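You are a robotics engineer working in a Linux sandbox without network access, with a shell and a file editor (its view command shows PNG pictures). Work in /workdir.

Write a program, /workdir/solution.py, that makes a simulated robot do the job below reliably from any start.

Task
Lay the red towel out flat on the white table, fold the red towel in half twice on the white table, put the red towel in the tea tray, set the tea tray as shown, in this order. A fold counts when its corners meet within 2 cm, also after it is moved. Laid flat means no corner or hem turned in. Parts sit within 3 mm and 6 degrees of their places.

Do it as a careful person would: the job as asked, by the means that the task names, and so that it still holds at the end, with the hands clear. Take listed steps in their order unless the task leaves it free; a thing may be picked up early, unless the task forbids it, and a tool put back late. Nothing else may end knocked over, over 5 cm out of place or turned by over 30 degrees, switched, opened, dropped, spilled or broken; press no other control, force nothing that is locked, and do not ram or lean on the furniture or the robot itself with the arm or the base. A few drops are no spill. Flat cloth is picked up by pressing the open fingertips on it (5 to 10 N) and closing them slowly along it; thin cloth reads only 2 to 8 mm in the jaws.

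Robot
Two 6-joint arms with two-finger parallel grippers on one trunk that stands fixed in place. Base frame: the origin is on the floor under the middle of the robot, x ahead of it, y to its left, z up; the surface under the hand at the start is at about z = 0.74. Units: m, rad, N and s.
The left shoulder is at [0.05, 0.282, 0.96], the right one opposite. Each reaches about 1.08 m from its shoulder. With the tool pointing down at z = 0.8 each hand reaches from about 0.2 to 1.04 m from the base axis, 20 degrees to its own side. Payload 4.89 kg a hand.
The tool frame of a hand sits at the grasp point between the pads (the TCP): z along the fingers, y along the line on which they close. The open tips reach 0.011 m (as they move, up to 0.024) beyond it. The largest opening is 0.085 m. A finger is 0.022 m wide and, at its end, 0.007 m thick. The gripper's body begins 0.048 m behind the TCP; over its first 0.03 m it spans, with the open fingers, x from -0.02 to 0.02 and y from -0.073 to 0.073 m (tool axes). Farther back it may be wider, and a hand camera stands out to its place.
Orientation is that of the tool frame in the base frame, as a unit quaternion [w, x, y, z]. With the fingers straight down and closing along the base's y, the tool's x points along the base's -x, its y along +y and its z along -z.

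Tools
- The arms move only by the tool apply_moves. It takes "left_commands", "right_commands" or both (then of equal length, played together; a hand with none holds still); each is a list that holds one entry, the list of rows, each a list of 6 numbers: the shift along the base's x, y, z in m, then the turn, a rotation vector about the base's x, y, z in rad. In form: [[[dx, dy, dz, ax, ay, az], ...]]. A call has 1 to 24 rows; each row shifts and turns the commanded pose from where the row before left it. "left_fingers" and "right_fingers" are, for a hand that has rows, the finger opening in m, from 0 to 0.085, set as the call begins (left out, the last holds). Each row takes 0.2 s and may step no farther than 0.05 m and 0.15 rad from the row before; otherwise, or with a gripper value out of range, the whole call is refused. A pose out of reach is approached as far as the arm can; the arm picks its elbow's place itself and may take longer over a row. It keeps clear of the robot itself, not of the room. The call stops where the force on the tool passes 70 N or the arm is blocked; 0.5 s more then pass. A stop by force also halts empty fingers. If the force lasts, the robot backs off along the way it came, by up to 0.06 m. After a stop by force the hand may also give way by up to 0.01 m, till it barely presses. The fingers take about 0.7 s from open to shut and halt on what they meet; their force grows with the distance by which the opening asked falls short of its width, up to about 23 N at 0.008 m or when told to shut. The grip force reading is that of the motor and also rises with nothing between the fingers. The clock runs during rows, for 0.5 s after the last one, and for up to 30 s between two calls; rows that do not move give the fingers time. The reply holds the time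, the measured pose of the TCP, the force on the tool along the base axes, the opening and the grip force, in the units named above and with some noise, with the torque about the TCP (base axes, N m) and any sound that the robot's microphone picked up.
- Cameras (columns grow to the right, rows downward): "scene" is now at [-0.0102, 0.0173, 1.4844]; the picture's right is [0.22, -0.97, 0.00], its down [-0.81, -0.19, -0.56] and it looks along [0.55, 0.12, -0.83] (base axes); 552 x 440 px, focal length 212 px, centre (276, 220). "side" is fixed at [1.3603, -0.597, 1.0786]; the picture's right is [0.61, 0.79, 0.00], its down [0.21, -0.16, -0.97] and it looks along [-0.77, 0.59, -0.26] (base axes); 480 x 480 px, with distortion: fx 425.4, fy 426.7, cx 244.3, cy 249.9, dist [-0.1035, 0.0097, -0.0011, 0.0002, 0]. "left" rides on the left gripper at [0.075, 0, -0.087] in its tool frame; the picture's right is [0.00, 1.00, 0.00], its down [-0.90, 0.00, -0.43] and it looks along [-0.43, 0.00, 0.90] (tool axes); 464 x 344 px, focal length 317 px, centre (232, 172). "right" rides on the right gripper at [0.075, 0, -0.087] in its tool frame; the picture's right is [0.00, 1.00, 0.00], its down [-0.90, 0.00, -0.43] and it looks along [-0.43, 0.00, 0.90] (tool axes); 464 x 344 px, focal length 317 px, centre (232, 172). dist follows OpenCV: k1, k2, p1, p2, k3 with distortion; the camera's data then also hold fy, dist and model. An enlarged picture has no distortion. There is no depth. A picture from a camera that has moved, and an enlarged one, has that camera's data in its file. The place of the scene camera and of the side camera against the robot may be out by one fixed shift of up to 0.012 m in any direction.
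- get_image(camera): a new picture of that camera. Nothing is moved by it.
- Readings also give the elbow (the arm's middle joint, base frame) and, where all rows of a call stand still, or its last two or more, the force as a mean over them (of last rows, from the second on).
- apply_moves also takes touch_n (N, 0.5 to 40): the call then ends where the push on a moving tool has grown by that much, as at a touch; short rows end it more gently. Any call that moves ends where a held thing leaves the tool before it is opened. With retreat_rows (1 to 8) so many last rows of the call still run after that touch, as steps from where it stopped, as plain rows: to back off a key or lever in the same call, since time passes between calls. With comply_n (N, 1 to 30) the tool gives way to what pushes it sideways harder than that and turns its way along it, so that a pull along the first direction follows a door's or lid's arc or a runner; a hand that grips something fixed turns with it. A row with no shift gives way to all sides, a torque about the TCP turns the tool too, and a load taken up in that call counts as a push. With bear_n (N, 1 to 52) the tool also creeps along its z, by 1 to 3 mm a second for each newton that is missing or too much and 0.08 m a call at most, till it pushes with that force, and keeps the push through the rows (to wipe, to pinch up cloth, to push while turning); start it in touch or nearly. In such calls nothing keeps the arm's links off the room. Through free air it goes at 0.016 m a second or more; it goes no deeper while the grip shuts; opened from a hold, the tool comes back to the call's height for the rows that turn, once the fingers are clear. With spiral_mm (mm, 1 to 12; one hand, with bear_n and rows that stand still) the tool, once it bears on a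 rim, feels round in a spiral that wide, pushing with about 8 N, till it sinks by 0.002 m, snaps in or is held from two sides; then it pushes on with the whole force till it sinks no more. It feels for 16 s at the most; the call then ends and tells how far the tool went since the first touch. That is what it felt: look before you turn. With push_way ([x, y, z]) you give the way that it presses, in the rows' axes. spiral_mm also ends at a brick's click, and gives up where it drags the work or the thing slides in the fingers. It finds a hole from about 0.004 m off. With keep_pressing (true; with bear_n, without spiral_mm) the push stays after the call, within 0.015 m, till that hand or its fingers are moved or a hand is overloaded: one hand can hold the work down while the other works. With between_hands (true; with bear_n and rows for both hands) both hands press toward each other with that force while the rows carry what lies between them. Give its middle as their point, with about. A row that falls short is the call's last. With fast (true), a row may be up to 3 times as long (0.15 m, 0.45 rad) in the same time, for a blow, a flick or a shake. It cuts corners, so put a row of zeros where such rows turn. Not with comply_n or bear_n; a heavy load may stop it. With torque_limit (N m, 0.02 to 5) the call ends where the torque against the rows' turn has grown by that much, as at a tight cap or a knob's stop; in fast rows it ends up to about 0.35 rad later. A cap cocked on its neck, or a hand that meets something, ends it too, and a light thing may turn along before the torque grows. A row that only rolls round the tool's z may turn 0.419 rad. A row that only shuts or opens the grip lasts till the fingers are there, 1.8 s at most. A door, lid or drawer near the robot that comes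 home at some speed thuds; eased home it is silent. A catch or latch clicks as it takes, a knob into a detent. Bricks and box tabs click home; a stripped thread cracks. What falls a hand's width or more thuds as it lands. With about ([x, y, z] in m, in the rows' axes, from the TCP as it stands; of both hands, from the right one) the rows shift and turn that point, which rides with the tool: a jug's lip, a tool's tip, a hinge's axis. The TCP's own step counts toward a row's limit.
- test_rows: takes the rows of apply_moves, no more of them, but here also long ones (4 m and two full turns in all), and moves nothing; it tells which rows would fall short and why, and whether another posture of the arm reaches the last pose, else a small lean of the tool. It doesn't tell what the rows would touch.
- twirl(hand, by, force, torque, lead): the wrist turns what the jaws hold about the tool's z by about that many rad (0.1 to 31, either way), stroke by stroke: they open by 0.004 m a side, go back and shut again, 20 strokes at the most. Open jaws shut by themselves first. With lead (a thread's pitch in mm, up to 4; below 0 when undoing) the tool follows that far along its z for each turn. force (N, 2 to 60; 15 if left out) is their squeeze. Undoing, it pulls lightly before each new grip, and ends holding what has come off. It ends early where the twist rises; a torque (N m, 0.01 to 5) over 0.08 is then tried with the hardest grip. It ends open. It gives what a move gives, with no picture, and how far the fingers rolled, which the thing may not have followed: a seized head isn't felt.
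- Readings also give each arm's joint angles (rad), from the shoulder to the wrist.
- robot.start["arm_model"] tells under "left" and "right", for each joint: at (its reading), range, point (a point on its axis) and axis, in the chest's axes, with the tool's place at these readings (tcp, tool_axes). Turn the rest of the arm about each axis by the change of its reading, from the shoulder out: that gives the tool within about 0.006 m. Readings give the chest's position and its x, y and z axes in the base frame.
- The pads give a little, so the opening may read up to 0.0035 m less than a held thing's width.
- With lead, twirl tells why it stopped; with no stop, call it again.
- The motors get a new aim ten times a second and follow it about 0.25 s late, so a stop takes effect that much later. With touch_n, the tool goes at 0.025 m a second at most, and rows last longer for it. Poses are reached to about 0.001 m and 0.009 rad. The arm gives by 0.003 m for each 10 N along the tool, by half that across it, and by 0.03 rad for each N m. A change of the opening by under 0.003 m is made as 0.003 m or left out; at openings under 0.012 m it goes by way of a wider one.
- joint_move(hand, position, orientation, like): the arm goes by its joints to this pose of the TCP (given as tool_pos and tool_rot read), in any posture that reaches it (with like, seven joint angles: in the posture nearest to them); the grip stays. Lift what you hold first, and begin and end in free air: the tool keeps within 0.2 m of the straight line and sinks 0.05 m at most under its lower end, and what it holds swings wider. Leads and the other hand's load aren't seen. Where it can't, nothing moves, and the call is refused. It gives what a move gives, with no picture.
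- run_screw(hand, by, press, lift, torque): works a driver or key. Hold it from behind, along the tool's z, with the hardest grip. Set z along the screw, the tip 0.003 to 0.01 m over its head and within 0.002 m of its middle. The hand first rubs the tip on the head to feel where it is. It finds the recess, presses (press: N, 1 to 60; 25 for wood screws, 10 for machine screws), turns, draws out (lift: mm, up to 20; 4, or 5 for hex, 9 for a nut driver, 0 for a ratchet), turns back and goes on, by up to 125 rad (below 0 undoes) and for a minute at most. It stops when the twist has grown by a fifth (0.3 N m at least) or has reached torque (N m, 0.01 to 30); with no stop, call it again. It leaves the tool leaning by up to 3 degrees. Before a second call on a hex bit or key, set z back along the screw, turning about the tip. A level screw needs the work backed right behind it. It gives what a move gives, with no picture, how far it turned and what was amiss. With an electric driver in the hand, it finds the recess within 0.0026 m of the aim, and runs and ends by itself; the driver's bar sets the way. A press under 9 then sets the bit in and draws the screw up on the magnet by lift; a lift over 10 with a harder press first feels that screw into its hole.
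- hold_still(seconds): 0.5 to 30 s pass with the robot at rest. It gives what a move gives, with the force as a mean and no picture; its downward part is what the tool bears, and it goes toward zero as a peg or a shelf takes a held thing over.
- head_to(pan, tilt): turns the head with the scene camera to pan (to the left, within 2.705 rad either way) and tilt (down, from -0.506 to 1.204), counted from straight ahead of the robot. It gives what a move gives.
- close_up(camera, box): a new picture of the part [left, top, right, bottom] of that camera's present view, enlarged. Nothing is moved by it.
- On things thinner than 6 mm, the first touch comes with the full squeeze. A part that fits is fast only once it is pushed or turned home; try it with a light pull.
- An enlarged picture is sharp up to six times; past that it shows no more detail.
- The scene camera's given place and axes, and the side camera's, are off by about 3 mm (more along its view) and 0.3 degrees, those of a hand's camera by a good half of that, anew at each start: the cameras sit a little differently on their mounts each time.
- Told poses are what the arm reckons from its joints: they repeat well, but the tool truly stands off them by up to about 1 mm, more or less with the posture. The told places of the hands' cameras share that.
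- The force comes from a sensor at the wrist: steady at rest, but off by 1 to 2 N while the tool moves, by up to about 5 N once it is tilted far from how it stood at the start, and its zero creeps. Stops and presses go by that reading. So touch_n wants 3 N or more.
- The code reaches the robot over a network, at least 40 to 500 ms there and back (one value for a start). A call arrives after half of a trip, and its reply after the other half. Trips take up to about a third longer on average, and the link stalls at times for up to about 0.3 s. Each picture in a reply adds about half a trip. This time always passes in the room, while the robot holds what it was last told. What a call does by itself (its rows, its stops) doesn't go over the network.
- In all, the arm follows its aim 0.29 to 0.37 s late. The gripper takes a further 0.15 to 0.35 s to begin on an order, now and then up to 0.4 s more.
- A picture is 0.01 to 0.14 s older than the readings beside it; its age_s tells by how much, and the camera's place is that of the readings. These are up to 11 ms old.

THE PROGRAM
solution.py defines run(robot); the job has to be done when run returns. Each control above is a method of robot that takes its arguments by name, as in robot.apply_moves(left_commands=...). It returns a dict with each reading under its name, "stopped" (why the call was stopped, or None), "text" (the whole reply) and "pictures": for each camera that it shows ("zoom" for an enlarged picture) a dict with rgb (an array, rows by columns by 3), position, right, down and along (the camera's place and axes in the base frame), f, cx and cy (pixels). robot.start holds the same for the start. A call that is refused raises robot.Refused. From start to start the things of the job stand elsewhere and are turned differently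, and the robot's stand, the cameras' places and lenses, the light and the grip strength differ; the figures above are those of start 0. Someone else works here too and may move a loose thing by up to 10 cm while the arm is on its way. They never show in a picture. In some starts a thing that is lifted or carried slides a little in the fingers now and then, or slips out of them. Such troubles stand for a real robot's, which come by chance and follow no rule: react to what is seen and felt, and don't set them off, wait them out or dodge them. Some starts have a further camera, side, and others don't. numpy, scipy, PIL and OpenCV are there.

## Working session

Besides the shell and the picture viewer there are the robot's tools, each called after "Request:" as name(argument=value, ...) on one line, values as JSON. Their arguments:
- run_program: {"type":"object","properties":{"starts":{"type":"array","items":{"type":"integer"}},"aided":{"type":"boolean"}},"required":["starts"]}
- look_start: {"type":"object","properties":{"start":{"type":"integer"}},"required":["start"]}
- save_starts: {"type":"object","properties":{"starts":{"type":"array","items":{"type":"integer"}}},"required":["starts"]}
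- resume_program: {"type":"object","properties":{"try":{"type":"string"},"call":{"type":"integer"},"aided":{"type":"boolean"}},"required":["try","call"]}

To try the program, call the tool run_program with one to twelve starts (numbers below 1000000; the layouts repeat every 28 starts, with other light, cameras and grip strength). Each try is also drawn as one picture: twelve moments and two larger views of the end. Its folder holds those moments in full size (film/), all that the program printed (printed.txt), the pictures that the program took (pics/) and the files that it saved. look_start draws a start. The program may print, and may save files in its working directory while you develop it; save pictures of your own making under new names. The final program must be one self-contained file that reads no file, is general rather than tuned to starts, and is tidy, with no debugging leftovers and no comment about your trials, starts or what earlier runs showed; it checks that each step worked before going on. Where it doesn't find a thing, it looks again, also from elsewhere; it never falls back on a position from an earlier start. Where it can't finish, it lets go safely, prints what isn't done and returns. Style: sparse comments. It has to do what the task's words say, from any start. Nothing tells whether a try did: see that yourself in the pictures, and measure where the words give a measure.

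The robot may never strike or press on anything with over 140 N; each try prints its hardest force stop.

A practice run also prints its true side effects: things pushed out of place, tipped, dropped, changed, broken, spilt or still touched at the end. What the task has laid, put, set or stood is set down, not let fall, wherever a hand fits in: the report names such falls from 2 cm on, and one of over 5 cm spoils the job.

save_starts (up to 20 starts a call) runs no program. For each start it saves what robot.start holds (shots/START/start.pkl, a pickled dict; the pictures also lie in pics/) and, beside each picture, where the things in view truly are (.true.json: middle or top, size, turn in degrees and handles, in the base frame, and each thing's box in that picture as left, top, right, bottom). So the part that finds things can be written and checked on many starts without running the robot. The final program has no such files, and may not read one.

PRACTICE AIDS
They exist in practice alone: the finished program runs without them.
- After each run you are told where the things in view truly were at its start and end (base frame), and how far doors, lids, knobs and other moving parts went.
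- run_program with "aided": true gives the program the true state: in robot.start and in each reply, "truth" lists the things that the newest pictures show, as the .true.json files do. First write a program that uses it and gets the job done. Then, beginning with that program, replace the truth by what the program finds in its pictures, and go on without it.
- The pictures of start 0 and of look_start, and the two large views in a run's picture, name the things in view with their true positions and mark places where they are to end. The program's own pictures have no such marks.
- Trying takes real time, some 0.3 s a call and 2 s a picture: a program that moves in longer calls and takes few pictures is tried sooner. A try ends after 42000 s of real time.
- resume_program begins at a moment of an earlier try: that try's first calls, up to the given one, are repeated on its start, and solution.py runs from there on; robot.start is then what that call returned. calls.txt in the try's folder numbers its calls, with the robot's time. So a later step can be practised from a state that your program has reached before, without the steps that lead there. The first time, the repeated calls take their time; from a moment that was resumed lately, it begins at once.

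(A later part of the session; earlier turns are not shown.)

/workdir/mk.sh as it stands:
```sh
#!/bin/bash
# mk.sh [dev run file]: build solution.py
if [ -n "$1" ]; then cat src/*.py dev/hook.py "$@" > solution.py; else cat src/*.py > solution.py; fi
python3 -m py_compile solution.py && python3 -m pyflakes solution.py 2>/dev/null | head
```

```bash
cd /workdir; cat src/e_fold.py src/g_run.py; cat dev/hook.py; ls dev; cat dev/r11.py dev/r12.py dev/r17.py dev/p.py
```

```text
# ---------------------------------------------------------------- folding

JUT = 0.022  # how far the folded towel is pushed over the table's edge
CREASE = 0.042  # opening for pinching up the first crease
HEMWARD = 0.025  # the strip's end is held nearer to its loose hems, which sag more than its crease


def ends(frame):
    """The middles of a frame's right and left sides."""
    return (frame[0] + frame[1]) / 2, (frame[2] + frame[3]) / 2


class Folder(Towel):
    def close_view(self, at, height=0.44):
        """The outline of the folded towel, from straight above."""
        self.arms.travel({"left": PARKED, "right": viewpoint("right", at, height)}, 0.9, fingers=OPEN, rest=1)
        return Outline([self.arms.look("right")], CLOTH_Z + 0.002)

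    def fold_lengthwise(self, shape):
        """Pinch up both ends of the long middle line, and lay the two halves down as one."""
        arms = self.arms
        right, left = ends(shape.frame())
        half = dist(left, right) / 2 - 0.022

        def bar(middle, z, angle=np.pi / 2, tilt=0.0):
            return {hand: pose(middle + SIDE[hand] * half * heading(angle), z, angle - np.pi * (hand == "right"),
                               (tilt, 0.35 * (hand == "left"))) for hand in HANDS}

        def carry(steps, **options):
            self.carry({hand: [step[hand] for step in steps] for hand in HANDS}, 0.12, **options)

        spots = bar((left + right) / 2, CLOTH_Z, bearing(left - right))
        arms.travel({hand: shifted(p, z=0.1) for hand, p in spots.items()}, 0.88, fingers=CREASE)
        if len(self.pinch(spots, CREASE, 8)) < 2:
            raise Trouble("the crease could not be pinched")
        length = (SHORT - CREASE) / 2
        end = np.array([NEAR + 0.045 + CREASE / 2, self.mid])
        path = drape(pose(end, CLOTH_Z + 0.013), -X, length, 0.06)
        top = CLOTH_Z + length + 0.03
        carry([{hand: shifted(p, z=top - CLOTH_Z) for hand, p in spots.items()}, bar(path[0][:2], top, tilt=0.3)], rest=4)
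        carry([bar(p[:2], p[2], tilt=tilt) for p, tilt in zip(path, np.linspace(0.3, 0.5, len(path)))])
        arms.grip(HANDS, 0.02, 3)
        arms.shift(HANDS, -0.035 * X, 0.05, speed=0.1)
        return self.inspect(self.close_view(end + 0.5 * length * X))

    def push(self, start, by):
        """Press on the folded towel with open fingers and move it along the table."""
        arms = self.arms
        arms.travel({"left": PARKED, "right": shifted(start, z=0.02)}, 0.86, fingers=OPEN)
        arms.feel("right", shifted(start, z=-0.012), 3)
        arms.grip(["right"], OPEN, 3, bear_n=4)
        count = int(np.linalg.norm(by) / 0.008) + 1
        arms.play({"right": [[*(by / count), 0, 0, 0, 0]] * count}, bear_n=4)
        arms.shift(["right"], z=0.08)

    def slide_out(self, shape, length):
        """Slide the towel till its right end juts over the table's edge."""
        for _ in range(4):
            right, left = ends(shape.frame())
            by = (self.edge - JUT + length - left[1]) * Y
            if abs(by[1]) < 0.004:
                return shape
            spot = pose((right[0], self.edge + 0.035 - min(by[1], 0.0)), CLOTH_Z - 0.008, np.pi / 2)
            self.push(spot, by)
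            shape = self.close_view(shape.middle + by)
        raise Trouble("the towel does not slide to the table's edge")

    def back_off(self):
        """Let go of the jutting end and bring the hand up."""
        here = self.arms.pose("right")
        self.arms.grip(["right"], 0.05, 3)
        self.arms.move({"right": [shifted(here, -0.06 * Y), pose(here[:2] - 0.1 * Y, 0.9, 0.0, (0, 0.8))]})

    def take_end(self, shape, length, aside=0.0):
        """Take the right end by its faces; tells where the fingertips are, and the place across from them."""
        arms = self.arms
        for _ in range(3):
            shape = self.slide_out(shape, length)
            right, left = ends(shape.frame() + aside * X)
            way = unit(left - right)
            at = right + way * (self.edge - 0.003 - right[1]) / way[1]
            yaw = bearing(way) - np.pi / 2
            jaws = pose(at, TABLE_Z + 0.003, yaw, 1.4 * way)
            arms.move({"right": [pose(at - 0.1 * way, 0.9, yaw, 0.8 * way), shifted(jaws, -0.08 * way)]}, fingers=0.07)
            arms.move({"right": jaws}, 0.08)
            arms.grip(["right"], 0.0, 5)
            if arms.width("right") > HELD:
                return at, left
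            self.back_off()
            shape = self.close_view(shape.middle)
        raise Trouble("the towel's end could not be taken")

    def left_end(self, near):
        """The middle of the strip's left end and the way it points, as the left hand sees them."""
        self.arms.move({"left": viewpoint("left", near, 0.3, -0.8)}, rest=1)
        mask = Outline([self.arms.look("left")], CLOTH_Z + 0.002).mask
        frame = Shape(mask & (TOP.y > TOP.y[mask.any(0)].max() - 0.11), "towel").frame()
        return ends(frame)[1], unit(left_of(frame[2] - frame[3]) + ends(frame)[1] - ends(frame)[0])

    def fold_crosswise(self, shape):
        """Take the strip's right end, draw the strip to the edge and lay that end on the other."""
        arms = self.arms
        length = dist(*ends(shape.frame()))
        at, end = self.take_end(shape, length, HEMWARD)
        clamped, way = length - dist(at, end), unit(end - at)
        end = end - way * (end[1] - self.edge - length / 2 - 0.035)

        def over(back, up, lean):
            return pose(end - back * way, CLOTH_Z + up, bearing(way) - np.pi / 2, lean * way)

        free, half, last = length - clamped, length / 2, clamped + 0.009
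        self.carry({"right": [over(free, 0.02, 1.35), over(free - 0.04, 0.07, 0.9), over(free - 0.12, 0.14, 0.4)]}, 0.1)
        end, way = self.left_end(end)
        end = end + HEMWARD * X
        self.park_left()
        self.carry({"right": [over(half, half - clamped - 0.01, -0.1), over(0.15, 0.12, -0.6),
                              over(last + 0.04, 0.06, -0.8), over(last, 0.035, -0.8)]}, 0.1)
        self.carry({"right": over(last, 0.012, -0.8)}, 0.06)
        arms.grip(["right"], 0.022, 3)
        arms.shift(["right"], 0.05 * way, 0.055, speed=0.08)
        return self.close_view(end - way * half / 2)

    def hang(self, shape):
        """Take the folded towel by its fold and lift it till it hangs; tells where it lay along x."""
        x = self.take_end(shape, LONG / 2)[0][0]
        self.carry({"right": [pose((x, self.edge + out), TABLE_Z + up, 0.0, (0, lean)) for out, up, lean in
                              ((0.0, 0.03, 1.3), (0.03, 0.1, 1.0), (0.09, 0.17, 0.5), (0.14, 0.26, 0.0))]}, 0.12)
        return x

    def settle(self, shape):
        """Let tucked corners fall out by hanging the folded towel, and lay it back."""
        x = self.hang(shape)
        path = drape(pose((x, self.edge - 0.003), CLOTH_Z + 0.003), -Y, LONG / 2 - JUT, 0.1)
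        self.carry({"right": shifted(path[0], z=0.025)}, rest=4)
        self.carry({"right": [p + pose((0, 0), 0, lean=tilt * Y)
                              for p, tilt in zip(path, np.linspace(0.0, 1.4, len(path)))]}, 0.1)
        self.back_off()
        return self.close_view(np.array([x, self.edge + LONG / 4 - JUT]))

    def put_in(self, shape, middle, angle, floor):
        """Lay the folded towel in the tray, whose long way is at an angle."""
        arms = self.arms
        self.hang(shape)
        length, way = LONG / 2 - JUT, heading(angle)
        top = floor + length + 0.05
        path = drape(pose(middle + (LONG / 4 - JUT) * way, floor + 0.014, angle + np.pi / 2), way, length, 0.07)
        self.carry({"right": shifted(path[0], z=top - path[0][2])}, 0.15, rest=4)
        self.carry({"right": [p + pose((0, 0), 0, lean=-tilt * way)
                              for p, tilt in zip(path, np.linspace(0.0, 0.7, len(path)))]}, 0.1)
        arms.grip(["right"], 0.022, 3)
        arms.shift(["right"], 0.05 * way, 0.055, speed=0.08)

    def is_folded(self, shape, length, slack=0.016):
        """Whether the layers lie so truly on each other that the outline has the size of one."""
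        frame = shape.frame()
        more = sides(frame)
        more = np.roll(more, int(more[0] > more[1])) - np.tile((SHORT / 2, length), 2)
        return -0.02 < more.min() and more.max() < slack and shape.dents(frame).max() < slack

    def fold_twice(self, shape):
        shape = self.fold_lengthwise(shape)
        if not self.is_folded(shape, LONG, 0.014):
            raise Trouble("the corners of the first fold do not meet")
        shape = self.fold_crosswise(shape)
        for _ in range(2):
            if not self.is_folded(shape, LONG / 2) and self.is_folded(shape, LONG / 2, 0.05):
                shape = self.settle(shape)
        if not self.is_folded(shape, LONG / 2):
            raise Trouble("the corners of the second fold do not meet")
        return shape


# ---------------------------------------------------------------- the job

STEPS = ["lay the towel flat", "fold it twice", "put it in the tray", "set the tray"]


def stow_towel(towel, tea, done):
    """Flatten, fold and put in the towel, starting over where a step fails."""
    for attempt in range(5):
        done.clear()
        shape = towel.lay_flat(folded=attempt > 0)
        try:
            done.append(STEPS[0])
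            shape = towel.fold_twice(shape)
            done.append(STEPS[1])
            tea.take_stock()
            bay, way = tea.on_tray(TOWEL_BAY), wrap(2 * tea.angle) / 2
            towel.put_in(towel.close_view(shape.middle), bay + 0.008 * heading(way), way, TRAY_FLOOR + 0.002)
            shape = towel.close_view(bay)
            if not towel.is_folded(shape, LONG / 2, 0.02):
                raise Trouble("the towel did not stay folded")
            if beyond_tray(shape.rim - tea.middle, tea.angle).max() > 0:
                raise Trouble("the towel is not inside the tray")
            done.append(STEPS[2])
            return
        except Trouble as trouble:
            print("Starting over:", trouble)
    raise Trouble("the towel does not stay folded")


def run(robot):
    arms, done = Arms(robot), []
    towel = Folder(arms)
    try:
        towel.survey()
        tea = TeaSet(arms, towel.edge)
        stow_towel(towel, tea, done)
        tea.set_tray()
        done.append(STEPS[3])
    except Trouble as trouble:
        print("Stopped:", trouble)
        with suppress(Trouble):
            towel.let_go()
        with suppress(Trouble):
            arms.move({hand: shifted(arms.pose(hand), z=max(0.0, 1.0 - arms.pose(hand)[2])) for hand in HANDS},
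                      fingers=OPEN)
    print("Not done: " + ", ".join(STEPS[len(done):]) if len(done) < len(STEPS) else "Done.")


# ======== development hook
from scipy import optimize
import time as _t, pickle as _pk, functools as _ft, traceback as _tb
_LOG=open('log.txt','w'); _T0=_t.time(); _S={'n':0,'truth':None,'calls':0,'depth':0}
def log(*a): print('[%4d c%d t%d]'%(_t.time()-_T0,_S['calls'],_S.get('time',0)),*a,file=_LOG,flush=True)
def _f(v):
    if isinstance(v,Corner): return 'C(%.3f,%.3f in%.2f a%d s%d)'%(*v.at,bearing(v.inward),np.degrees(v.angle),v.side)
    if isinstance(v,Shape): return 'O(%.3f)'%(v.area/0.135)
    if isinstance(v,dict): return '{'+', '.join('%s:%s'%(str(k)[0],_f(x)) for k,x in v.items())+'}'
    if isinstance(v,np.ndarray): return str(np.round(v,3).tolist()) if v.size<13 else 'arr'
    if isinstance(v,(list,tuple)): return '['+', '.join(_f(x) for x in v)+']'
    if isinstance(v,float): return '%.4g'%v
    return str(v)[:60]
def _towel():
    for t in _S['truth'] or []:
        if t['name']=='red towel': return t
def _tt(t):
    c=np.array(t['own_corners']); d=np.linalg.norm(c-np.roll(c,-1,0),axis=1)
    return 'TRUE %s sides %s top %s open %s'%(t['own_corners'],(d*1000).astype(int).tolist(),t['top_z'],t['lies_open'])
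_call=Arms.call
def _c(self,tool,**a):
    r=_call(self,tool,**a); _S['calls']+=1; _S['time']=self.now['time']; _S['arms']=self
    if r.get('truth'): _S['truth']=r['truth']
    if r.get('stopped') and 'as much as was asked' not in r['stopped']: log('   stop:',r['stopped'][:110])
    return r
Arms.call=_c
def _wrap(cls,name,args=True,truth=False,width=False,side=False):
    f=getattr(cls,name)
    @_ft.wraps(f)
    def w(self,*a,**k):
        if args: log('>',name,*[_f(x) for x in a])
        try: r=f(self,*a,**k)
        except Trouble as e:
            log('!',name,e); raise
        arms=_S.get('arms')
        if side and SIDECAM and 'side' in arms.robot.start.get('pictures',{'side':1}):
            try: arms.call('get_image',camera='side')
            except Trouble: pass
        t=_towel()
        if r is not None or truth or width:
            log('<',name,_f(r) if r is not None else '', 'w %.4f %.4f'%(arms.width('left'),arms.width('right')) if width else '', _tt(t) if truth and t else '')
        return r
    setattr(cls,name,w)
SIDECAM=False
_oi=Outline.__init__
def _o(self,*a,**k):
    _oi(self,*a,**k)
    P=TOP.points(CLOTH_Z)[::2,::2]; im=np.zeros(P.shape,np.uint8)
    for v in self.views:
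        s=v.sees(P); im[s]=np.clip(v.sample(v.rgb,P)[s][:,::-1],0,255)
    im[tuple((self.cells//2).T)]=(0,255,0)
    c=lambda p:tuple(int(round(a)) for a in ((np.array(p[:2])-TOP.low)/TOP.step/2)[::-1])
    t=_towel()
    for i,m in enumerate(t['own_corners'] if t else []): cv2.circle(im,c(m),3,[(0,0,0),(255,0,0),(255,0,255),(0,200,255)][i],-1)
    x0=0.22 if self.middle[0]<0.6 else 0.6
    (a,b),(d,e)=c((x0,-0.38)),c((x0+0.5,0.28)); im=np.ascontiguousarray(im[b:e,a:d][::-1,::-1])
    cv2.putText(im,'c%d v%d %.2f/%s'%(_S['calls'],len(self.views),self.area/0.135,t and t['lies_open']),(3,14),0,0.45,(0,255,255),1)
    _S['n']+=1; cv2.imwrite('o_%03d_%s.png'%(_S['n'],len(self.views)),im)
Outline.__init__=_o
for _n in ('survey','inspect','left_view'): _wrap(Towel,_n,args=False,truth=True)
for _n in ('open_out','fetch','iron','draw_out'): _wrap(Towel,_n)
_wrap(Towel,'pinch',width=True); _wrap(Towel,'stretch',args=False,width=True)
_wrap(Towel,'best_hem',args=False); _wrap(Towel,'lay_diagonal')
_ins=Towel.inspect
def _ins2(self,shape):
    shape=_ins(self,shape); fr=shape.frame(); t=_towel()
    if shape.area>0.6*LONG*SHORT: log('ST',(sides(fr)*1000).round().astype(int).tolist(),(shape.dents(fr)*1000).astype(int).tolist(),_depths(shape),'FLAT' if self.is_flat(shape) else 'G' if self.near_hem_is_straight(shape) else 'b')
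    return shape
Towel.inspect=_ins2
_la=Towel.lay_away; _lt=Towel.lay_toward
def _la2(self,c,s): log('LAY','far' if c['left'].side<0 else 'over'); return _la(self,c,s)
def _lt2(self,c,s): log('LAY near'); return _lt(self,c,s)
Towel.lay_away=_la2; Towel.lay_toward=_lt2
def _depths(shape):
    w=_towel()
    if not w: return ''
    c=np.array(w['own_corners']); fr=shape.frame()
    ins=cv2.distanceTransform(shape.mask.astype(np.uint8),cv2.DIST_L2,5)
    _,idx=optimize.linear_sum_assignment(np.linalg.norm(fr[:,None]-c[None,:,:2],axis=2))
    c=c[idx]
    return 'in %s z %s d %s'%(TOP.at(ins,c[:,:2]).round().astype(int).tolist(),((c[:,2]-0.74)*1000).round().astype(int).tolist(),(sides(c)*1000).astype(int).tolist())
def _corn():
    w=_towel()
    if not w: return ''
    c=np.array(w['own_corners']); D=np.linalg.norm(c[:,None]-c[None],axis=2)
    return 'top %s '%w['top_z']+'D '+' '.join('%d'%(1000*D[i,j]) for i,j in((0,3),(1,2),(0,1),(2,3),(0,2),(1,3)))
def said(label,shape):
    fr=shape.frame(); log(label,'at',_f(fr[0]),'sides',_f((sides(fr)*1000).round()),'dents',_f(shape.dents(fr)*1000//1),_corn(),_cs())
def peek(t,label='',side=True):
    a=t.arms
    if side and 'side' in SIDES: a.call('get_image',camera='side')
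    else: a.call('get_image',camera='right')
    w=_towel()
    if w:
        c=np.array(w['own_corners']); D=np.linalg.norm(c[:,None]-c[None],axis=2)
        log('PEEK',label,'w %.4f %.4f'%(a.width('left'),a.width('right')),w['own_corners'],'top',w['top_z'],'d03 %d d12 %d d01 %d d23 %d d02 %d d13 %d'%tuple(1000*D[i,j] for i,j in((0,3),(1,2),(0,1),(2,3),(0,2),(1,3))))
SIDES=['side']
def C(t,label,cam='right'):
    t.arms.call('get_image',camera=cam); c=np.array(_towel()['own_corners'])
    log('%-10s'%label,'w %.4f %.4f'%(t.arms.width('left'),t.arms.width('right')),' '.join('(%d,%d,%d)'%tuple(np.round((p-[0,0,0.74])*1000)) for p in c),'top',_towel()['top_z'])
    return c
def _cs():
    w=_towel()
    return ' '.join('(%d,%d,%d)'%tuple(np.round((np.array(p)-[0,0,0.74])*1000)) for p in w['own_corners']) if w else ''
def zoom(t,p,half,name):
    a=t.arms; v=View(a.call('get_image',camera='side')['pictures']['side']); u=v.project(np.array([p]))[0]
    r=a.call('close_up',camera='side',box=[int(u[0]-half),int(u[1]-half),int(u[0]+half),int(u[1]+half)])
    _S['n']+=1; cv2.imwrite('z_%03d_%s.png'%(_S['n'],name),cv2.resize(np.asarray(r['pictures']['zoom']['rgb'])[...,::-1],(250,250),interpolation=cv2.INTER_AREA))
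def _near(kind,at):
    c=[t for t in _S['truth'] or [] if kind.name in t['name']]
    if not c: return ''
    t=min(c,key=lambda t:dist(t['centre'][:2],at)); return 'err(%.1f,%.1f) z%.3f t%s'%(*(1000*(at-t['centre'][:2])),t['foot_top_z'][0],t['tilt'])
if 'TeaSet' in globals():
    _pk0=peak
    def peak(s,g):
        r=_pk0(s,g); _S['sc']=_S.get('sc',[])+[round(float(r[1]),2)]; return r
    _pp=TeaSet.pinpoint
    def _pp2(self,kind,at,base,yaw):
        try: r=_pp(self,kind,at,base,yaw)
        except Trouble as e: log('! pin',e,_S['sc'][-1],_near(kind,at)); raise
        log('pin',kind.name,'(%.4f,%.4f) moved %.1f yaw %.1f sc'%(*r,1000*dist(r,at),yaw),_S['sc'][-1],_near(kind,r)); return r
    TeaSet.pinpoint=_pp2
    _sv=TeaSet.survey
    def _sv2(self,*a):
        _S['sc']=[]
        try: _sv(self,*a)
        except Trouble as e: log('! TEA survey',e); raise
        log('TEA tray',_f(self.middle),'%.3f'%self.angle,''.join(t.kind.name.split()[1][0] for t in self.things),_S['sc'][-len(self.things):],'tray %.2f'%max(_S['sc'][:42]),_f(self.fallen))
        log('   ',[_near(t.kind,t.at) for t in self.things])
    TeaSet.survey=_sv2
    _sd=TeaSet.set_down
    def _sd2(self,kind,at,base,rim,yaw):
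        r=_sd(self,kind,at,base,rim,yaw); a=self.arms; p=a.pose('right')
        log('down',r,'lack %.1f off %s'%(1000*(p[2]-kind.hold-base),_f((1000*(p[:2]-at)).round(1))),'F',_f(a.force('right')),'w',a.width('right'),'g',a.now['right_grasp_force']); return r
    TeaSet.set_down=_sd2
    _si=TeaSet.sight
    def _si2(self,kind,at,base,yaw):
        low=self.arms.pose('right')[2]<0.845
        try: r=_si(self,kind,at,base,yaw)
        except Trouble as e: log('! sight',e,_S['sc'][-1]); raise
        if low: log('   low look',_S['sc'][-1],'off %.1f'%(1000*dist(r,at)))
        return r
    TeaSet.sight=_si2
    _wrap(TeaSet,'take_fallen',width=True); _wrap(TeaSet,'stand_up')
    _wrap(TeaSet,'bring',args=False); _wrap(TeaSet,'pick',args=False,width=True)
    _call1=Arms.call
    def _c1(self,tool,**a):
        r=_call1(self,tool,**a)
        if 'spiral_mm' in a: log('SPIRAL',r['stopped'],r['text'][:200].replace('\n',' '))
        return r
    Arms.call=_c1
_lg=Towel.let_go
def _lg2(self):
    if any(HELD<self.arms.width(h)<0.016 for h in HANDS): log('> let_go')
    return _lg(self)
Towel.let_go=_lg2
clear.py
crop.py
cs.py
e1.py
e10.py
e11.py
e12.py
e13.py
e14.py
e2.py
e3.py
e4.py
e5.py
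e6.py
e7.py
e8.py
e9.py
e_fold_old.txt
hook.py
kin.py
ld.py
lib0.py
mock.py
off.py
olist.py
ov.py
p.py
r1.py
r10.py
r11.py
r12.py
r13.py
r14.py
r15.py
r16.py
r17.py
r2.py
r3.py
r4.py
r5.py
r6.py
r7.py
r8.py
r9.py
reach.py
shk.pkl
shk.py
shk2.pkl
shk2.py
shk3.py
sidecrop.py
src_062
src_074
src_075
src_078
sub.py
sv.py
t.py
tea0.py
tea1.py
tea2.py
tea3.py
tea4.py
tea5.py
tea6.py
wl.py
x.py
zc.py
def _stage(name,label):
    f=getattr(Folder,name)
    def w(self,*a,**k):
        try: r=f(self,*a,**k)
        except Trouble as e: log('!',label,e); raise
        if r is not None: said(label,r)
        return r
    setattr(Folder,name,w)
_stage('fold_lengthwise','FOLD1'); _stage('fold_crosswise','FOLD2'); _stage('put_in','PUT'); _stage('settle','SETTLED')
_cv=Folder.close_view
def _cv2(self,at,*a):
    r=_cv(self,at,*a)
    if at[0]<0.6: said('IN',r)
    return r
Folder.close_view=_cv2
_wrap(Folder,'back_off',args=False)
_c0=Arms.call
CAP=10000
def _cap(self,tool,**a):
    if _S['calls']>=CAP: log('CAP'); raise SystemExit
    return _c0(self,tool,**a)
Arms.call=_cap
_run0=run
def run(robot):
    try: _run0(robot)
    except SystemExit: pass
    log('END')
TeaSet.set_tray=lambda self:None
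import os as _os, re as _re
_m=_re.search(r'start(\d+)',_os.getcwd())
DROPS={}
_carry=Towel.carry
def _carry2(self,paths,speed=0.15,**o):
    _S['k']=_S.get('k',0)+1
    k,hand,part=DROPS.get(int(_m[1]) if _m else -1,(0,0,0))
    if _S['k']==k:
        a=self.arms; rows,_=a.rows({h:np.atleast_2d(p) for h,p in paths.items()},speed)
        hand=hand if hand in rows else list(rows)[0]
        a.play({h:r[:max(1,int(part*len(r)))] for h,r in rows.items()})
        log('> let_go DROP',k,hand,_f(a.pose(hand)[:3])); a.grip([hand],0.03,3); a.grip([hand],0.0,3)
        self.holding(paths); raise Trouble('dropped')
    return _carry(self,paths,speed,**o)
Towel.carry=_carry2
log('cwd',_os.getcwd())
CAP=420
DROPS.update({160:(1,'right',1),161:(4,'right',0.3),162:(6,'left',1),163:(10,'right',0.3),164:(11,'left',0.8),165:(14,'right',0.3),166:(16,'right',1),167:(17,'right',0.9)})
```

```bash
cd /workdir; cat src/f_tea.py
```

```text
# ---------------------------------------------------------------- seeing the tea set

TRAY, TRAY_FLOOR, TRAY_TOP = 0.29, TABLE_Z + 0.004, TABLE_Z + 0.024
# circle: height and radius of its plainest edge; hold: the fingertips' height on it; seated: its foot's z in place
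Kind = namedtuple("Kind", "name circle radius tall hold seated")
Thing = namedtuple("Thing", "kind at")
HOLDER = Kind("glass holder", (0.028, 0.0227), 0.024, 0.03, 0.010, TRAY_FLOOR)
GLASS = Kind("tea glass", (0.079, 0.024), 0.025, 0.08, 0.05, TRAY_FLOOR + 0.005)
SHAKER = Kind("sugar shaker", (0.047, 0.025), 0.028, 0.064, 0.019, TRAY_FLOOR)
FALLEN = Kind("fallen glass", None, 0.045, 0.05, 0.008, None)
RING = Kind("ring", (0.008, 0.027), 0.029, 0.01, None, TRAY_FLOOR)
WIDE_RING = RING._replace(circle=(0.008, 0.031))
COUNT = {HOLDER: 3, GLASS: 3, SHAKER: 1}
RINGS = np.array([[-0.105, 0.101], [-0.04, 0.101], [0.025, 0.101], [0.099, 0.101]])  # from the tray's middle
TOWEL_BAY = np.array([0.0, -0.043])


def stencil(size, grid):
    """Offsets from the middle cell of a patch of the grid."""
    reach = int(size / grid.step)
    return np.moveaxis(np.mgrid[-reach:reach + 1, -reach:reach + 1], 0, -1) * grid.step


def likeness(views, kind, grid, base):
    """For each cell, how well the edges in the views run along the circle of a thing standing there."""
    height, radius = kind.circle
    points = grid.points(base + height)
    edges, count = 0.0, 0.0
    for view in views:
        image = np.sqrt(view.sample(view.rgb, points) + 20)
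        gx, gy = (ndimage.gaussian_filter(image, (0.8, 0.8, 0), order=o) for o in ((1, 0, 0), (0, 1, 0)))
        sees = ndimage.binary_erosion(view.sees(points), iterations=3)
        edges = edges + sees * ((gx + 1j * gy) ** 2).sum(2) / ((gx ** 2 + gy ** 2).sum(2) + 0.015)
        count = count + sees
    offsets = stencil(radius + 0.004, grid) @ [1, 1j]
    ring = np.exp(-((abs(offsets) - radius) / grid.step) ** 2)
    kernel = ring / ring.sum() * np.exp(-2j * np.angle(offsets))
    return signal.fftconvolve(edges / np.maximum(count, min(2, len(views))), kernel, "same").real


def peak(score, grid):
    """The place and the value of a score's summit."""
    top = np.array(np.unravel_index(score.argmax(), score.shape))
    low = np.maximum(top - 3, 0)
    patch = score[low[0]:top[0] + 4, low[1]:top[1] + 4]
    return grid.place(low + ndimage.center_of_mass(np.maximum(patch - score.max() + 0.15, 0))), float(score.max())


def golden(r, g, b):
    return (g - b > 0.28 * (r + 20)) & (g > 0.6 * r)


def teal(r, g, b):
    return np.minimum(g, b) > 1.3 * r + 6


def crimson(r, g, b):
    return (r > 1.4 * np.maximum(g, b) + 8) & (g < 1.3 * b + 10)


def pale_blue(r, g, b):
    return (np.minimum(g, b) > 1.02 * r + 1) & (g < 1.3 * r)


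def share(views, grid, z, colour):
    """For each cell, the share of the views that see it in a colour."""
    points = grid.points(z)
    sees = [view.sees(points) for view in views]
    hits = [seen & colour(*np.moveaxis(view.sample(view.rgb, points), 2, 0)) for view, seen in zip(views, sees)]
    return (np.sum(hits, 0) / np.maximum(np.sum(sees, 0), 1)).astype(np.float32)


def beyond_tray(offsets, angle):
    """How far outside the tray's rim places lie, given from its middle."""
    return abs(offsets @ turn(z=angle)[:2, :2]).max(-1) - TRAY / 2


def find_tray(views, grid):
    """The middle of the golden square and the bearing of one of its sides."""
    gold = share(views, grid, TRAY_TOP - 0.003, golden)

    def fit(angle):
        out = beyond_tray(stencil(0.75 * TRAY, grid), angle)
        band = -np.sign(out) * (abs(out) < 0.008)
        return *peak(signal.fftconvolve(gold, 2 * band / abs(band).sum(), "same"), grid), angle

    angle = max(map(fit, np.linspace(-0.8, 0.8, 33)), key=lambda f: f[1])[2]
    middle, score, angle = max(map(fit, angle + np.linspace(-0.04, 0.04, 9)), key=lambda f: f[1])
    if score < 0.25:
        raise Trouble("the tray is not in sight")
    return middle, angle


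def find_things(views, grid, middle, angle):
    cells = grid.points(0)[..., :2]
    on_tray = beyond_tray(cells - middle, angle) < 0
    scores = {kind: np.where(on_tray, likeness(views, kind, grid, kind.seated), likeness(views, kind, grid, TABLE_Z))
              for kind in (GLASS, SHAKER, HOLDER)}
    scores[SHAKER] += np.minimum(cv2.blur(share(views, grid, TABLE_Z + 0.03, teal), (61, 61)), 0.05) * 6 - 0.25
    scores[HOLDER] -= 0.5 * cv2.blur(share(views, grid, TABLE_Z + 0.03, golden), (31, 31))
    things = []
    for kind, score in scores.items():
        for _ in range(COUNT[kind]):
            for other in things:
                score[np.linalg.norm(cells - other.at, axis=2) < 0.04] = 0
            if score.max() > 0.52:
                things.append(Thing(kind, peak(score, grid)[0]))
    return things


def find_fallen(views, grid):
    """The red band of a glass that lies on its side and the bearing of its rim, if there is one."""
    band, body, rim = (share(views, grid, TABLE_Z + 0.035, colour) for colour in (crimson, pale_blue, golden))

    def fit(angle):
        along, across = np.moveaxis(stencil(0.06, grid) @ turn(z=angle)[:2, :2], 2, 0)

        def mean(image, middle, half):
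            part = (abs(across) < 0.014) & (abs(along + middle) < half)
            return np.maximum(signal.fftconvolve(image, part / part.sum(), "same"), 0)

        score = np.cbrt(mean(band, 0, 0.003) * mean(body, -0.026, 0.018) * mean(body, 0.015, 0.007))
        return *peak(score * (0.8 + 0.2 * mean(rim, 0.029, 0.003)), grid), angle

    at, score, angle = max(map(fit, np.arange(-np.pi, np.pi, 0.1)), key=lambda f: f[1])
    return (at, angle) if score > 0.4 else None


# ---------------------------------------------------------------- setting the tray

Job = namedtuple("Job", "kind ring seat")
JOBS = [Job(HOLDER, k, RING) for k in range(3)] + [Job(GLASS, k, HOLDER) for k in range(3)] + [Job(SHAKER, 3, WIDE_RING)]
OVER_ALL = TABLE_Z + 0.11


def off_line(point, a, b):
    along = np.clip((point - a) @ (b - a) / max(dist(a, b) ** 2, 1e-9), 0, 1)
    return dist(point, a + along * (b - a))


class TeaSet:
    """The right hand's work at the tray."""

    def __init__(self, arms, edge):
        self.arms, self.edge = arms, edge
        self.middle = self.angle = None
        self.things, self.fallen = [], None
        self.bias = np.zeros(2)  # of the hand camera, at yaw 0
        self.done = []

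    def on_tray(self, offset, angle=None):
        return self.middle + turn(z=self.angle if angle is None else angle)[:2, :2] @ offset

    def floor(self, at):
        return TRAY_FLOOR if beyond_tray(at - self.middle, self.angle) < 0 else TABLE_Z

    def in_place(self, job):
        """Whether the last survey shows the part at its ring; a glass hides its holder."""
        return any(dist(t.at, self.on_tray(RINGS[job.ring])) < 0.012 for t in self.things
                   if t.kind == job.kind or (t.kind, job.kind) == (GLASS, HOLDER))

    def survey(self, aside=0.0):
        """Find the tray and the parts in views along the parts' row and over the tray."""
        arms, views = self.arms, []
        arms.travel({"left": pose((0.85, 0.3), 1.1, lean=(0.3, 0))}, 0.9, fingers=OPEN)
        row = [(x + aside, 0.45, 0.99 + abs(aside)) for x in np.linspace(0.66, 0.3, 5)]
        for x, y, z in row + [(x, 0.3, 1.03) for x in ((0.38, 0.56, 0.7) if aside else (0.38,))]:
            arms.travel({"right": pose((x, self.edge + y), z, -1.35, (0, 0.12))}, 0.95, fingers=OPEN, rest=1)
            views.append(arms.look("right"))
        coarse = Grid((0.15, self.edge - 0.05), (0.85, self.edge + 0.58), 0.002)
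        self.middle, angle = find_tray(views, coarse)
        grid = Grid((0.2, self.edge), (0.8, self.edge + 0.58), 0.001)
        angles = wrap(angle + np.arange(4) * np.pi / 2)
        if self.angle is None:
            rings = ndimage.maximum_filter(likeness(views, RING, grid, TRAY_FLOOR), 21)
            self.angle = max(angles, key=lambda a: grid.at(rings, [self.on_tray(r, a) for r in RINGS[:3]]).sum())
        self.angle = min(angles, key=lambda a: abs(wrap(a - self.angle)))
        fallen = find_fallen(views, coarse)
        self.things = [t for t in find_things(views, grid, self.middle, self.angle)
                       if not fallen or dist(t.at, fallen[0]) > 0.035]
        self.fallen = fallen if sum(t.kind == GLASS for t in self.things) < COUNT[GLASS] else None
        self.done = [job for job in self.done if self.in_place(job)]

    def take_stock(self):
        """Survey, and again from elsewhere while something is missing."""
        for aside in (0.0, 0.045, -0.02):
            try:
                self.survey(aside)
            except Trouble as trouble:
                print("Looking again:", trouble)
                continue
            if self.fallen or len(self.things) + sum(job.kind == GLASS for job in self.done) >= len(JOBS):
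                return
        if self.middle is None:
            raise Trouble("the tray is not in sight")

    def sight(self, kind, at, base, yaw):
        """The exact middle of a thing that is under the hand."""
        grid = Grid(at - 0.06, at + 0.06, 0.001)
        views = [self.arms.look("right")]
        score = likeness(views, kind, grid, base)
        if kind is SHAKER:
            # Its body, seen past the lid, makes a second circle.
            score -= 3 * cv2.blur(share(views, grid, base + kind.circle[0], teal), (33, 33))
        found, score = peak(score * (np.linalg.norm(grid.points(0)[..., :2] - at, axis=2) < 0.024), grid)
        if score < 0.42:
            raise Trouble(f"the {kind.name} is not where it was")
        return found - turn(z=yaw)[:2, :2] @ self.bias

    def pinpoint(self, kind, at, base, yaw):
        for _ in range(2):
            self.arms.travel({"right": pose(at, max(OVER_ALL, base + kind.tall + 0.055), yaw)}, OVER_ALL,
                             fingers=OPEN, rest=2)
            at, before = self.sight(kind, at, base, yaw), at
            if dist(at, before) < 0.012:
                break
        return at

    def calibrate(self):
        """Find the hand camera's error from two opposite looks at one ring."""
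        back, front = (self.pinpoint(RING, self.on_tray(RINGS[2]), TRAY_FLOOR, yaw) for yaw in (np.pi, 0.0))
        if dist(back, front) > 0.016:
            raise Trouble("two looks at a ring disagree")
        self.bias += (front - back) / 2

    def roomy_yaw(self, kind, at, base):
        """The yaw at which the fingers around a part keep clearest of its neighbours."""

        def room(yaw):
            least = 0.012
            for other in self.things:
                rise = TABLE_Z + other.kind.tall + 0.005 - base - kind.hold
                if rise > 0 and dist(other.at, at) > 0.02:
                    hand = np.interp(rise, (0.02, 0.045, 0.07), (0.012, 0.018, 0.022)), \
                        kind.radius + np.interp(rise, (0.02, 0.045, 0.07), (0.018, 0.036, 0.046))
                    beyond = abs((other.at - at) @ turn(z=yaw)[:2, :2]) - hand
                    least = min(least, np.linalg.norm(np.maximum(beyond, 0)) - other.kind.radius)
            return least - 0.002 * abs(yaw - 0.2 * (at[0] < 0.3))

        return max(np.arange(-0.6, 2.6, 0.1), key=room)

    def carry_height(self, kind, start, via, goal):
        """The least height of a part's foot on a way between two places."""
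        height = TRAY_TOP + 0.02
        for other in self.things:
            gap = min(off_line(other.at, start, via), off_line(other.at, via, goal)) - other.kind.radius
            top = TABLE_Z + other.kind.tall + 0.008
            if dist(other.at, start) > 0.02 and gap < 0.08:
                height = max(height, top + 0.008 if gap < kind.radius + 0.012 else top - kind.hold - 0.01)
        return height

    def holding(self, kind):
        least, most = (0.028, 0.052) if kind is FALLEN else (2 * kind.radius - 0.008, 2 * kind.radius + 0.004)
        if not least < self.arms.width("right") < most:
            raise Trouble(f"the {kind.name} is not in the fingers")

    def close_on(self, kind, grasp):
        arms = self.arms
        if arms.feel("right", grasp, 5):
            if arms.pose("right")[2] > grasp[2] + 0.012:
                raise Trouble(f"the fingers met something at the {kind.name}")
            arms.shift(["right"], z=0.002)
        arms.grip(["right"], 0.0, 4)
        self.holding(kind)

    def pick(self, part):
        arms, kind, base = self.arms, part.kind, self.floor(part.at)
        if any(dist(part.at, self.on_tray(ring)) < 0.012 for ring in RINGS):
            base = kind.seated
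        yaw = self.roomy_yaw(kind, part.at, base)
        at = self.pinpoint(kind, part.at, base, yaw)
        arms.move({"right": pose(at, OVER_ALL - 0.018, yaw)}, 0.15, fingers=2 * kind.radius + 0.014)
        low = pose(at, base + kind.tall + 0.012, yaw)
        if arms.pose("right")[2] > low[2] + 0.005 and arms.feel("right", low, 5):
            raise Trouble(f"the fingers met something over the {kind.name}")
        if dist(self.sight(kind, at, base, yaw), at) > 0.005:
            raise Trouble(f"the {kind.name} has moved")
        self.close_on(kind, pose(at, base + kind.hold, yaw))
        self.things = [t for t in self.things if t is not part]
        return at

    def set_down(self, kind, at, base, rim, yaw):
        """Lower the held part past a rim till it stands; tells whether it got down to its base."""
        arms = self.arms

        def lack():
            return arms.pose("right")[2] - kind.hold - base

        arms.move({"right": pose(at, rim + kind.hold + 0.012, yaw)}, 0.1, rest=1)
        self.holding(kind)
        arms.feel("right", pose(at, base + kind.hold - 0.012, yaw), 4, 0.012)
        if lack() > 0.004 and rim > base:
            arms.grip(["right"], None, 4, bear_n=8, spiral_mm=4)
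        return lack() < max(0.004, (rim - base) / 2)

    def open_hand(self):
        arms = self.arms
        arms.grip(["right"], min(arms.width("right") + 0.011, OPEN), 3)
        arms.move({"right": shifted(arms.pose("right"), z=0.03)}, 0.08)

    def let_go(self):
        """Open the hand, first lowering what it still grips till that stands."""
        arms, here = self.arms, self.arms.pose("right")
        if arms.width("right") > 0.02 and arms.now["right_grasp_force"] > 8:
            arms.feel("right", pose(here, self.floor(here[:2]) + 0.004, here[3], here[4:]), 4)
        self.open_hand()

    def release(self, kind, at):
        self.open_hand()
        self.things.append(Thing(kind, at))
        return self.things[-1]

    def carry(self, kind, start, goal, yaw):
        """Bring the held part over a place, going round tall things rather than over them."""
        here = self.arms.pose("right")
        vias = [(start + goal) / 2] + [np.array([goal[0], y]) for y in np.linspace(goal[1], start[1], 5)[1:]]
        via = min(vias, key=lambda via: self.carry_height(kind, start, via, goal))
        z = self.carry_height(kind, start, via, goal) + kind.hold
        self.arms.move({"right": [pose(here, z, here[3]), pose(via, z, (here[3] + yaw) / 2), pose(goal, z, yaw)]}, 0.12)
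        self.holding(kind)

    def take_fallen(self, at, angle):
        """Grip a lying glass at its waist; tells whether its rim is on the camera's side."""
        arms = self.arms
        pan = arm_span("right", pose(at, OVER_ALL))[1]

        def facing(rim_side):
            return pan + np.clip(wrap(angle + np.pi * rim_side - pan), -2.85, 2.85)

        rim_side = at[1] - 0.11 * np.sin(facing(True)) < self.edge + 0.54
        for z in (OVER_ALL + 0.02, OVER_ALL - 0.015):
            arms.travel({"right": pose(at, z, facing(rim_side))}, z, fingers=OPEN, rest=2)
            found = find_fallen([arms.look("right")], Grid(at - 0.1, at + 0.1, 0.002))
            if not found:
                raise Trouble("the fallen glass is not where it was")
            at, angle = found
        waist = at - 0.012 * heading(angle)
        arms.move({"right": pose(waist, OVER_ALL - 0.02, facing(rim_side))}, 0.1, fingers=0.058)
        self.close_on(FALLEN, pose(waist, self.floor(waist) + FALLEN.hold, facing(rim_side)))
        return rim_side

    def stand_up(self):
        """Carry the fallen glass to the table's edge and stand it there with the hand level."""
        arms = self.arms
        spot = np.array([max(0.7, self.middle[0] + 0.28), self.edge + 0.065])
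        if not self.take_fallen(*self.fallen):
            self.carry(FALLEN, arms.pose("right")[:2], spot + 0.1 * Y, np.pi)
            self.set_down(FALLEN, spot + 0.1 * Y, TABLE_Z, TABLE_Z, np.pi)
            self.open_hand()
            self.take_fallen(spot + 0.1 * Y, np.pi)
        self.carry(FALLEN, arms.pose("right")[:2], spot, -np.pi / 2)
        level = pose(spot, TABLE_Z + 0.036, -np.pi / 2, (0, 1.52))
        arms.move({"right": [pose(spot, TABLE_Z + 0.07, -np.pi / 2, (0, 0.6)), shifted(level, z=0.025)]}, 0.1, rest=2)
        self.holding(FALLEN)
        arms.feel("right", shifted(level, z=-0.012), 3, 0.012)
        arms.grip(["right"], 0.07, 4)
        arms.move({"right": [shifted(level, -0.07 * Y), pose(spot - 0.07 * Y, 0.92, -np.pi / 2, (0, 0.7)),
                             pose(spot, 0.92, -np.pi / 2)]}, 0.12)
        self.things.append(Thing(GLASS, spot - 0.014 * Y))

    def set_aside(self, kind, start):
        """Stand the held part on a free patch of the table."""
        spots = [np.array([x, self.edge + 0.42]) for x in np.arange(0.3, 0.7, 0.02)]
        spot = max(spots, key=lambda at: min([0.1, beyond_tray(at - self.middle, self.angle) + 0.04]
                                             + [dist(at, t.at) for t in self.things]) - 0.01 * dist(at, start))
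        yaw = self.roomy_yaw(kind, spot, TABLE_Z)
        self.carry(kind, start, spot, yaw)
        self.set_down(kind, spot, TABLE_Z, TABLE_Z, yaw)
        return self.release(kind, spot)

    def bring(self, job):
        kind, seat = job.kind, self.on_tray(RINGS[job.ring])
        taken = [self.on_tray(RINGS[other.ring]) for other in self.done if other.kind == kind]
        free = [t for t in self.things if t.kind == kind and all(dist(t.at, at) > 0.02 for at in taken)]
        if not free:
            raise Trouble(f"no {kind.name} is in sight")
        part = min(free, key=lambda t: dist(t.at, seat) + 2 * abs(t.at[1] - seat[1]))
        if dist(part.at, seat) < 0.05:
            part = self.set_aside(kind, self.pick(part))
        yaw = wrap(2 * self.angle) / 2
        seat = self.pinpoint(job.seat, seat, TRAY_FLOOR, yaw)
        for allowed in (0.0018, 0.0025, 0.003):
            self.carry(kind, self.pick(part), seat, yaw)
            if not self.set_down(kind, seat, kind.seated, TRAY_FLOOR + job.seat.tall, yaw):
                self.set_aside(kind, seat)
                raise Trouble(f"the {kind.name} did not go into its place")
            part = self.release(kind, seat)
            miss = self.pinpoint(kind, seat, kind.seated, yaw) - seat
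            if np.linalg.norm(miss) < 0.003:
                self.bias[1] += 0.5 * miss @ left_of(heading(yaw))
            if np.linalg.norm(miss) < allowed:
                return
        raise Trouble(f"the {kind.name} is off its place")

    def set_tray(self):
        """Bring the parts that are not in place, till a survey shows them all there."""
        for _ in range(8):
            self.take_stock()
            if len(self.done) == len(JOBS):
                return
            try:
                if not self.bias.any():
                    self.calibrate()
                if self.fallen:
                    self.stand_up()
                for job in JOBS:
                    if job not in self.done:
                        self.bring(job)
                        self.done.append(job)
            except Trouble as trouble:
                print("Trying again:", trouble)
                self.let_go()
        raise Trouble("these are not in place: " + ", ".join(job.kind.name for job in JOBS if job not in self.done))
```

```bash
cd /workdir; ./mk.sh; python3 dev/mock.py "run(Mock((0.70,0.98,-0.25,0.165)))" 2>&1 | tail -3; cat fl.sh; cat dev/sub.py; ls runs | tail -3
```

```text
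[  65 c420 t698] CAP
[  65 c420 t698] END

#!/bin/bash
for d in runs/$1_start*$2; do echo "## ${d#*start} $(tail -1 $d/log.txt | cut -c1-11)"; grep -E "\] (ST|LAY|FOLD|SETT|CAP|IN |> open|> let_go|> iron|> lay_diag|> fetch|> stand_up|SPIRAL|! [^ ]* | *stop:|< pinch \[(left|right|)\] )" $d/log.txt | sed -E 's/^\[ *[0-9]* (c[0-9]*) t[0-9]*\]/\1/; s/, /,/g; s/ O\([0-9.]*\)//; s/ None//; s/; the commanded.*//; s/LAY //; s/c[0-9]* < pinch \[(.?)[a-z]*\].*/p\1/; s/\.0([],])/\1/g; s/ at \[[^]]*\] sides//; s/ \([-0-9,]*\)//g; s/ top 0\./ t/; s/ dents//; s/SPIRAL.*/spiral/' | cut -c1-120 | awk '/ ST /{sub(/^c[0-9]* ST/,""); printf "%s\n",$0; next}{printf "%s|",$0}'; echo; done
def sub(f,a,b):
    f='/workdir/src/'+f; s=open(f).read(); assert s.count(a)==1,(f,a,s.count(a)); open(f,'w').write(s.replace(a,b))
081_start165
081_start166
081_start167
```

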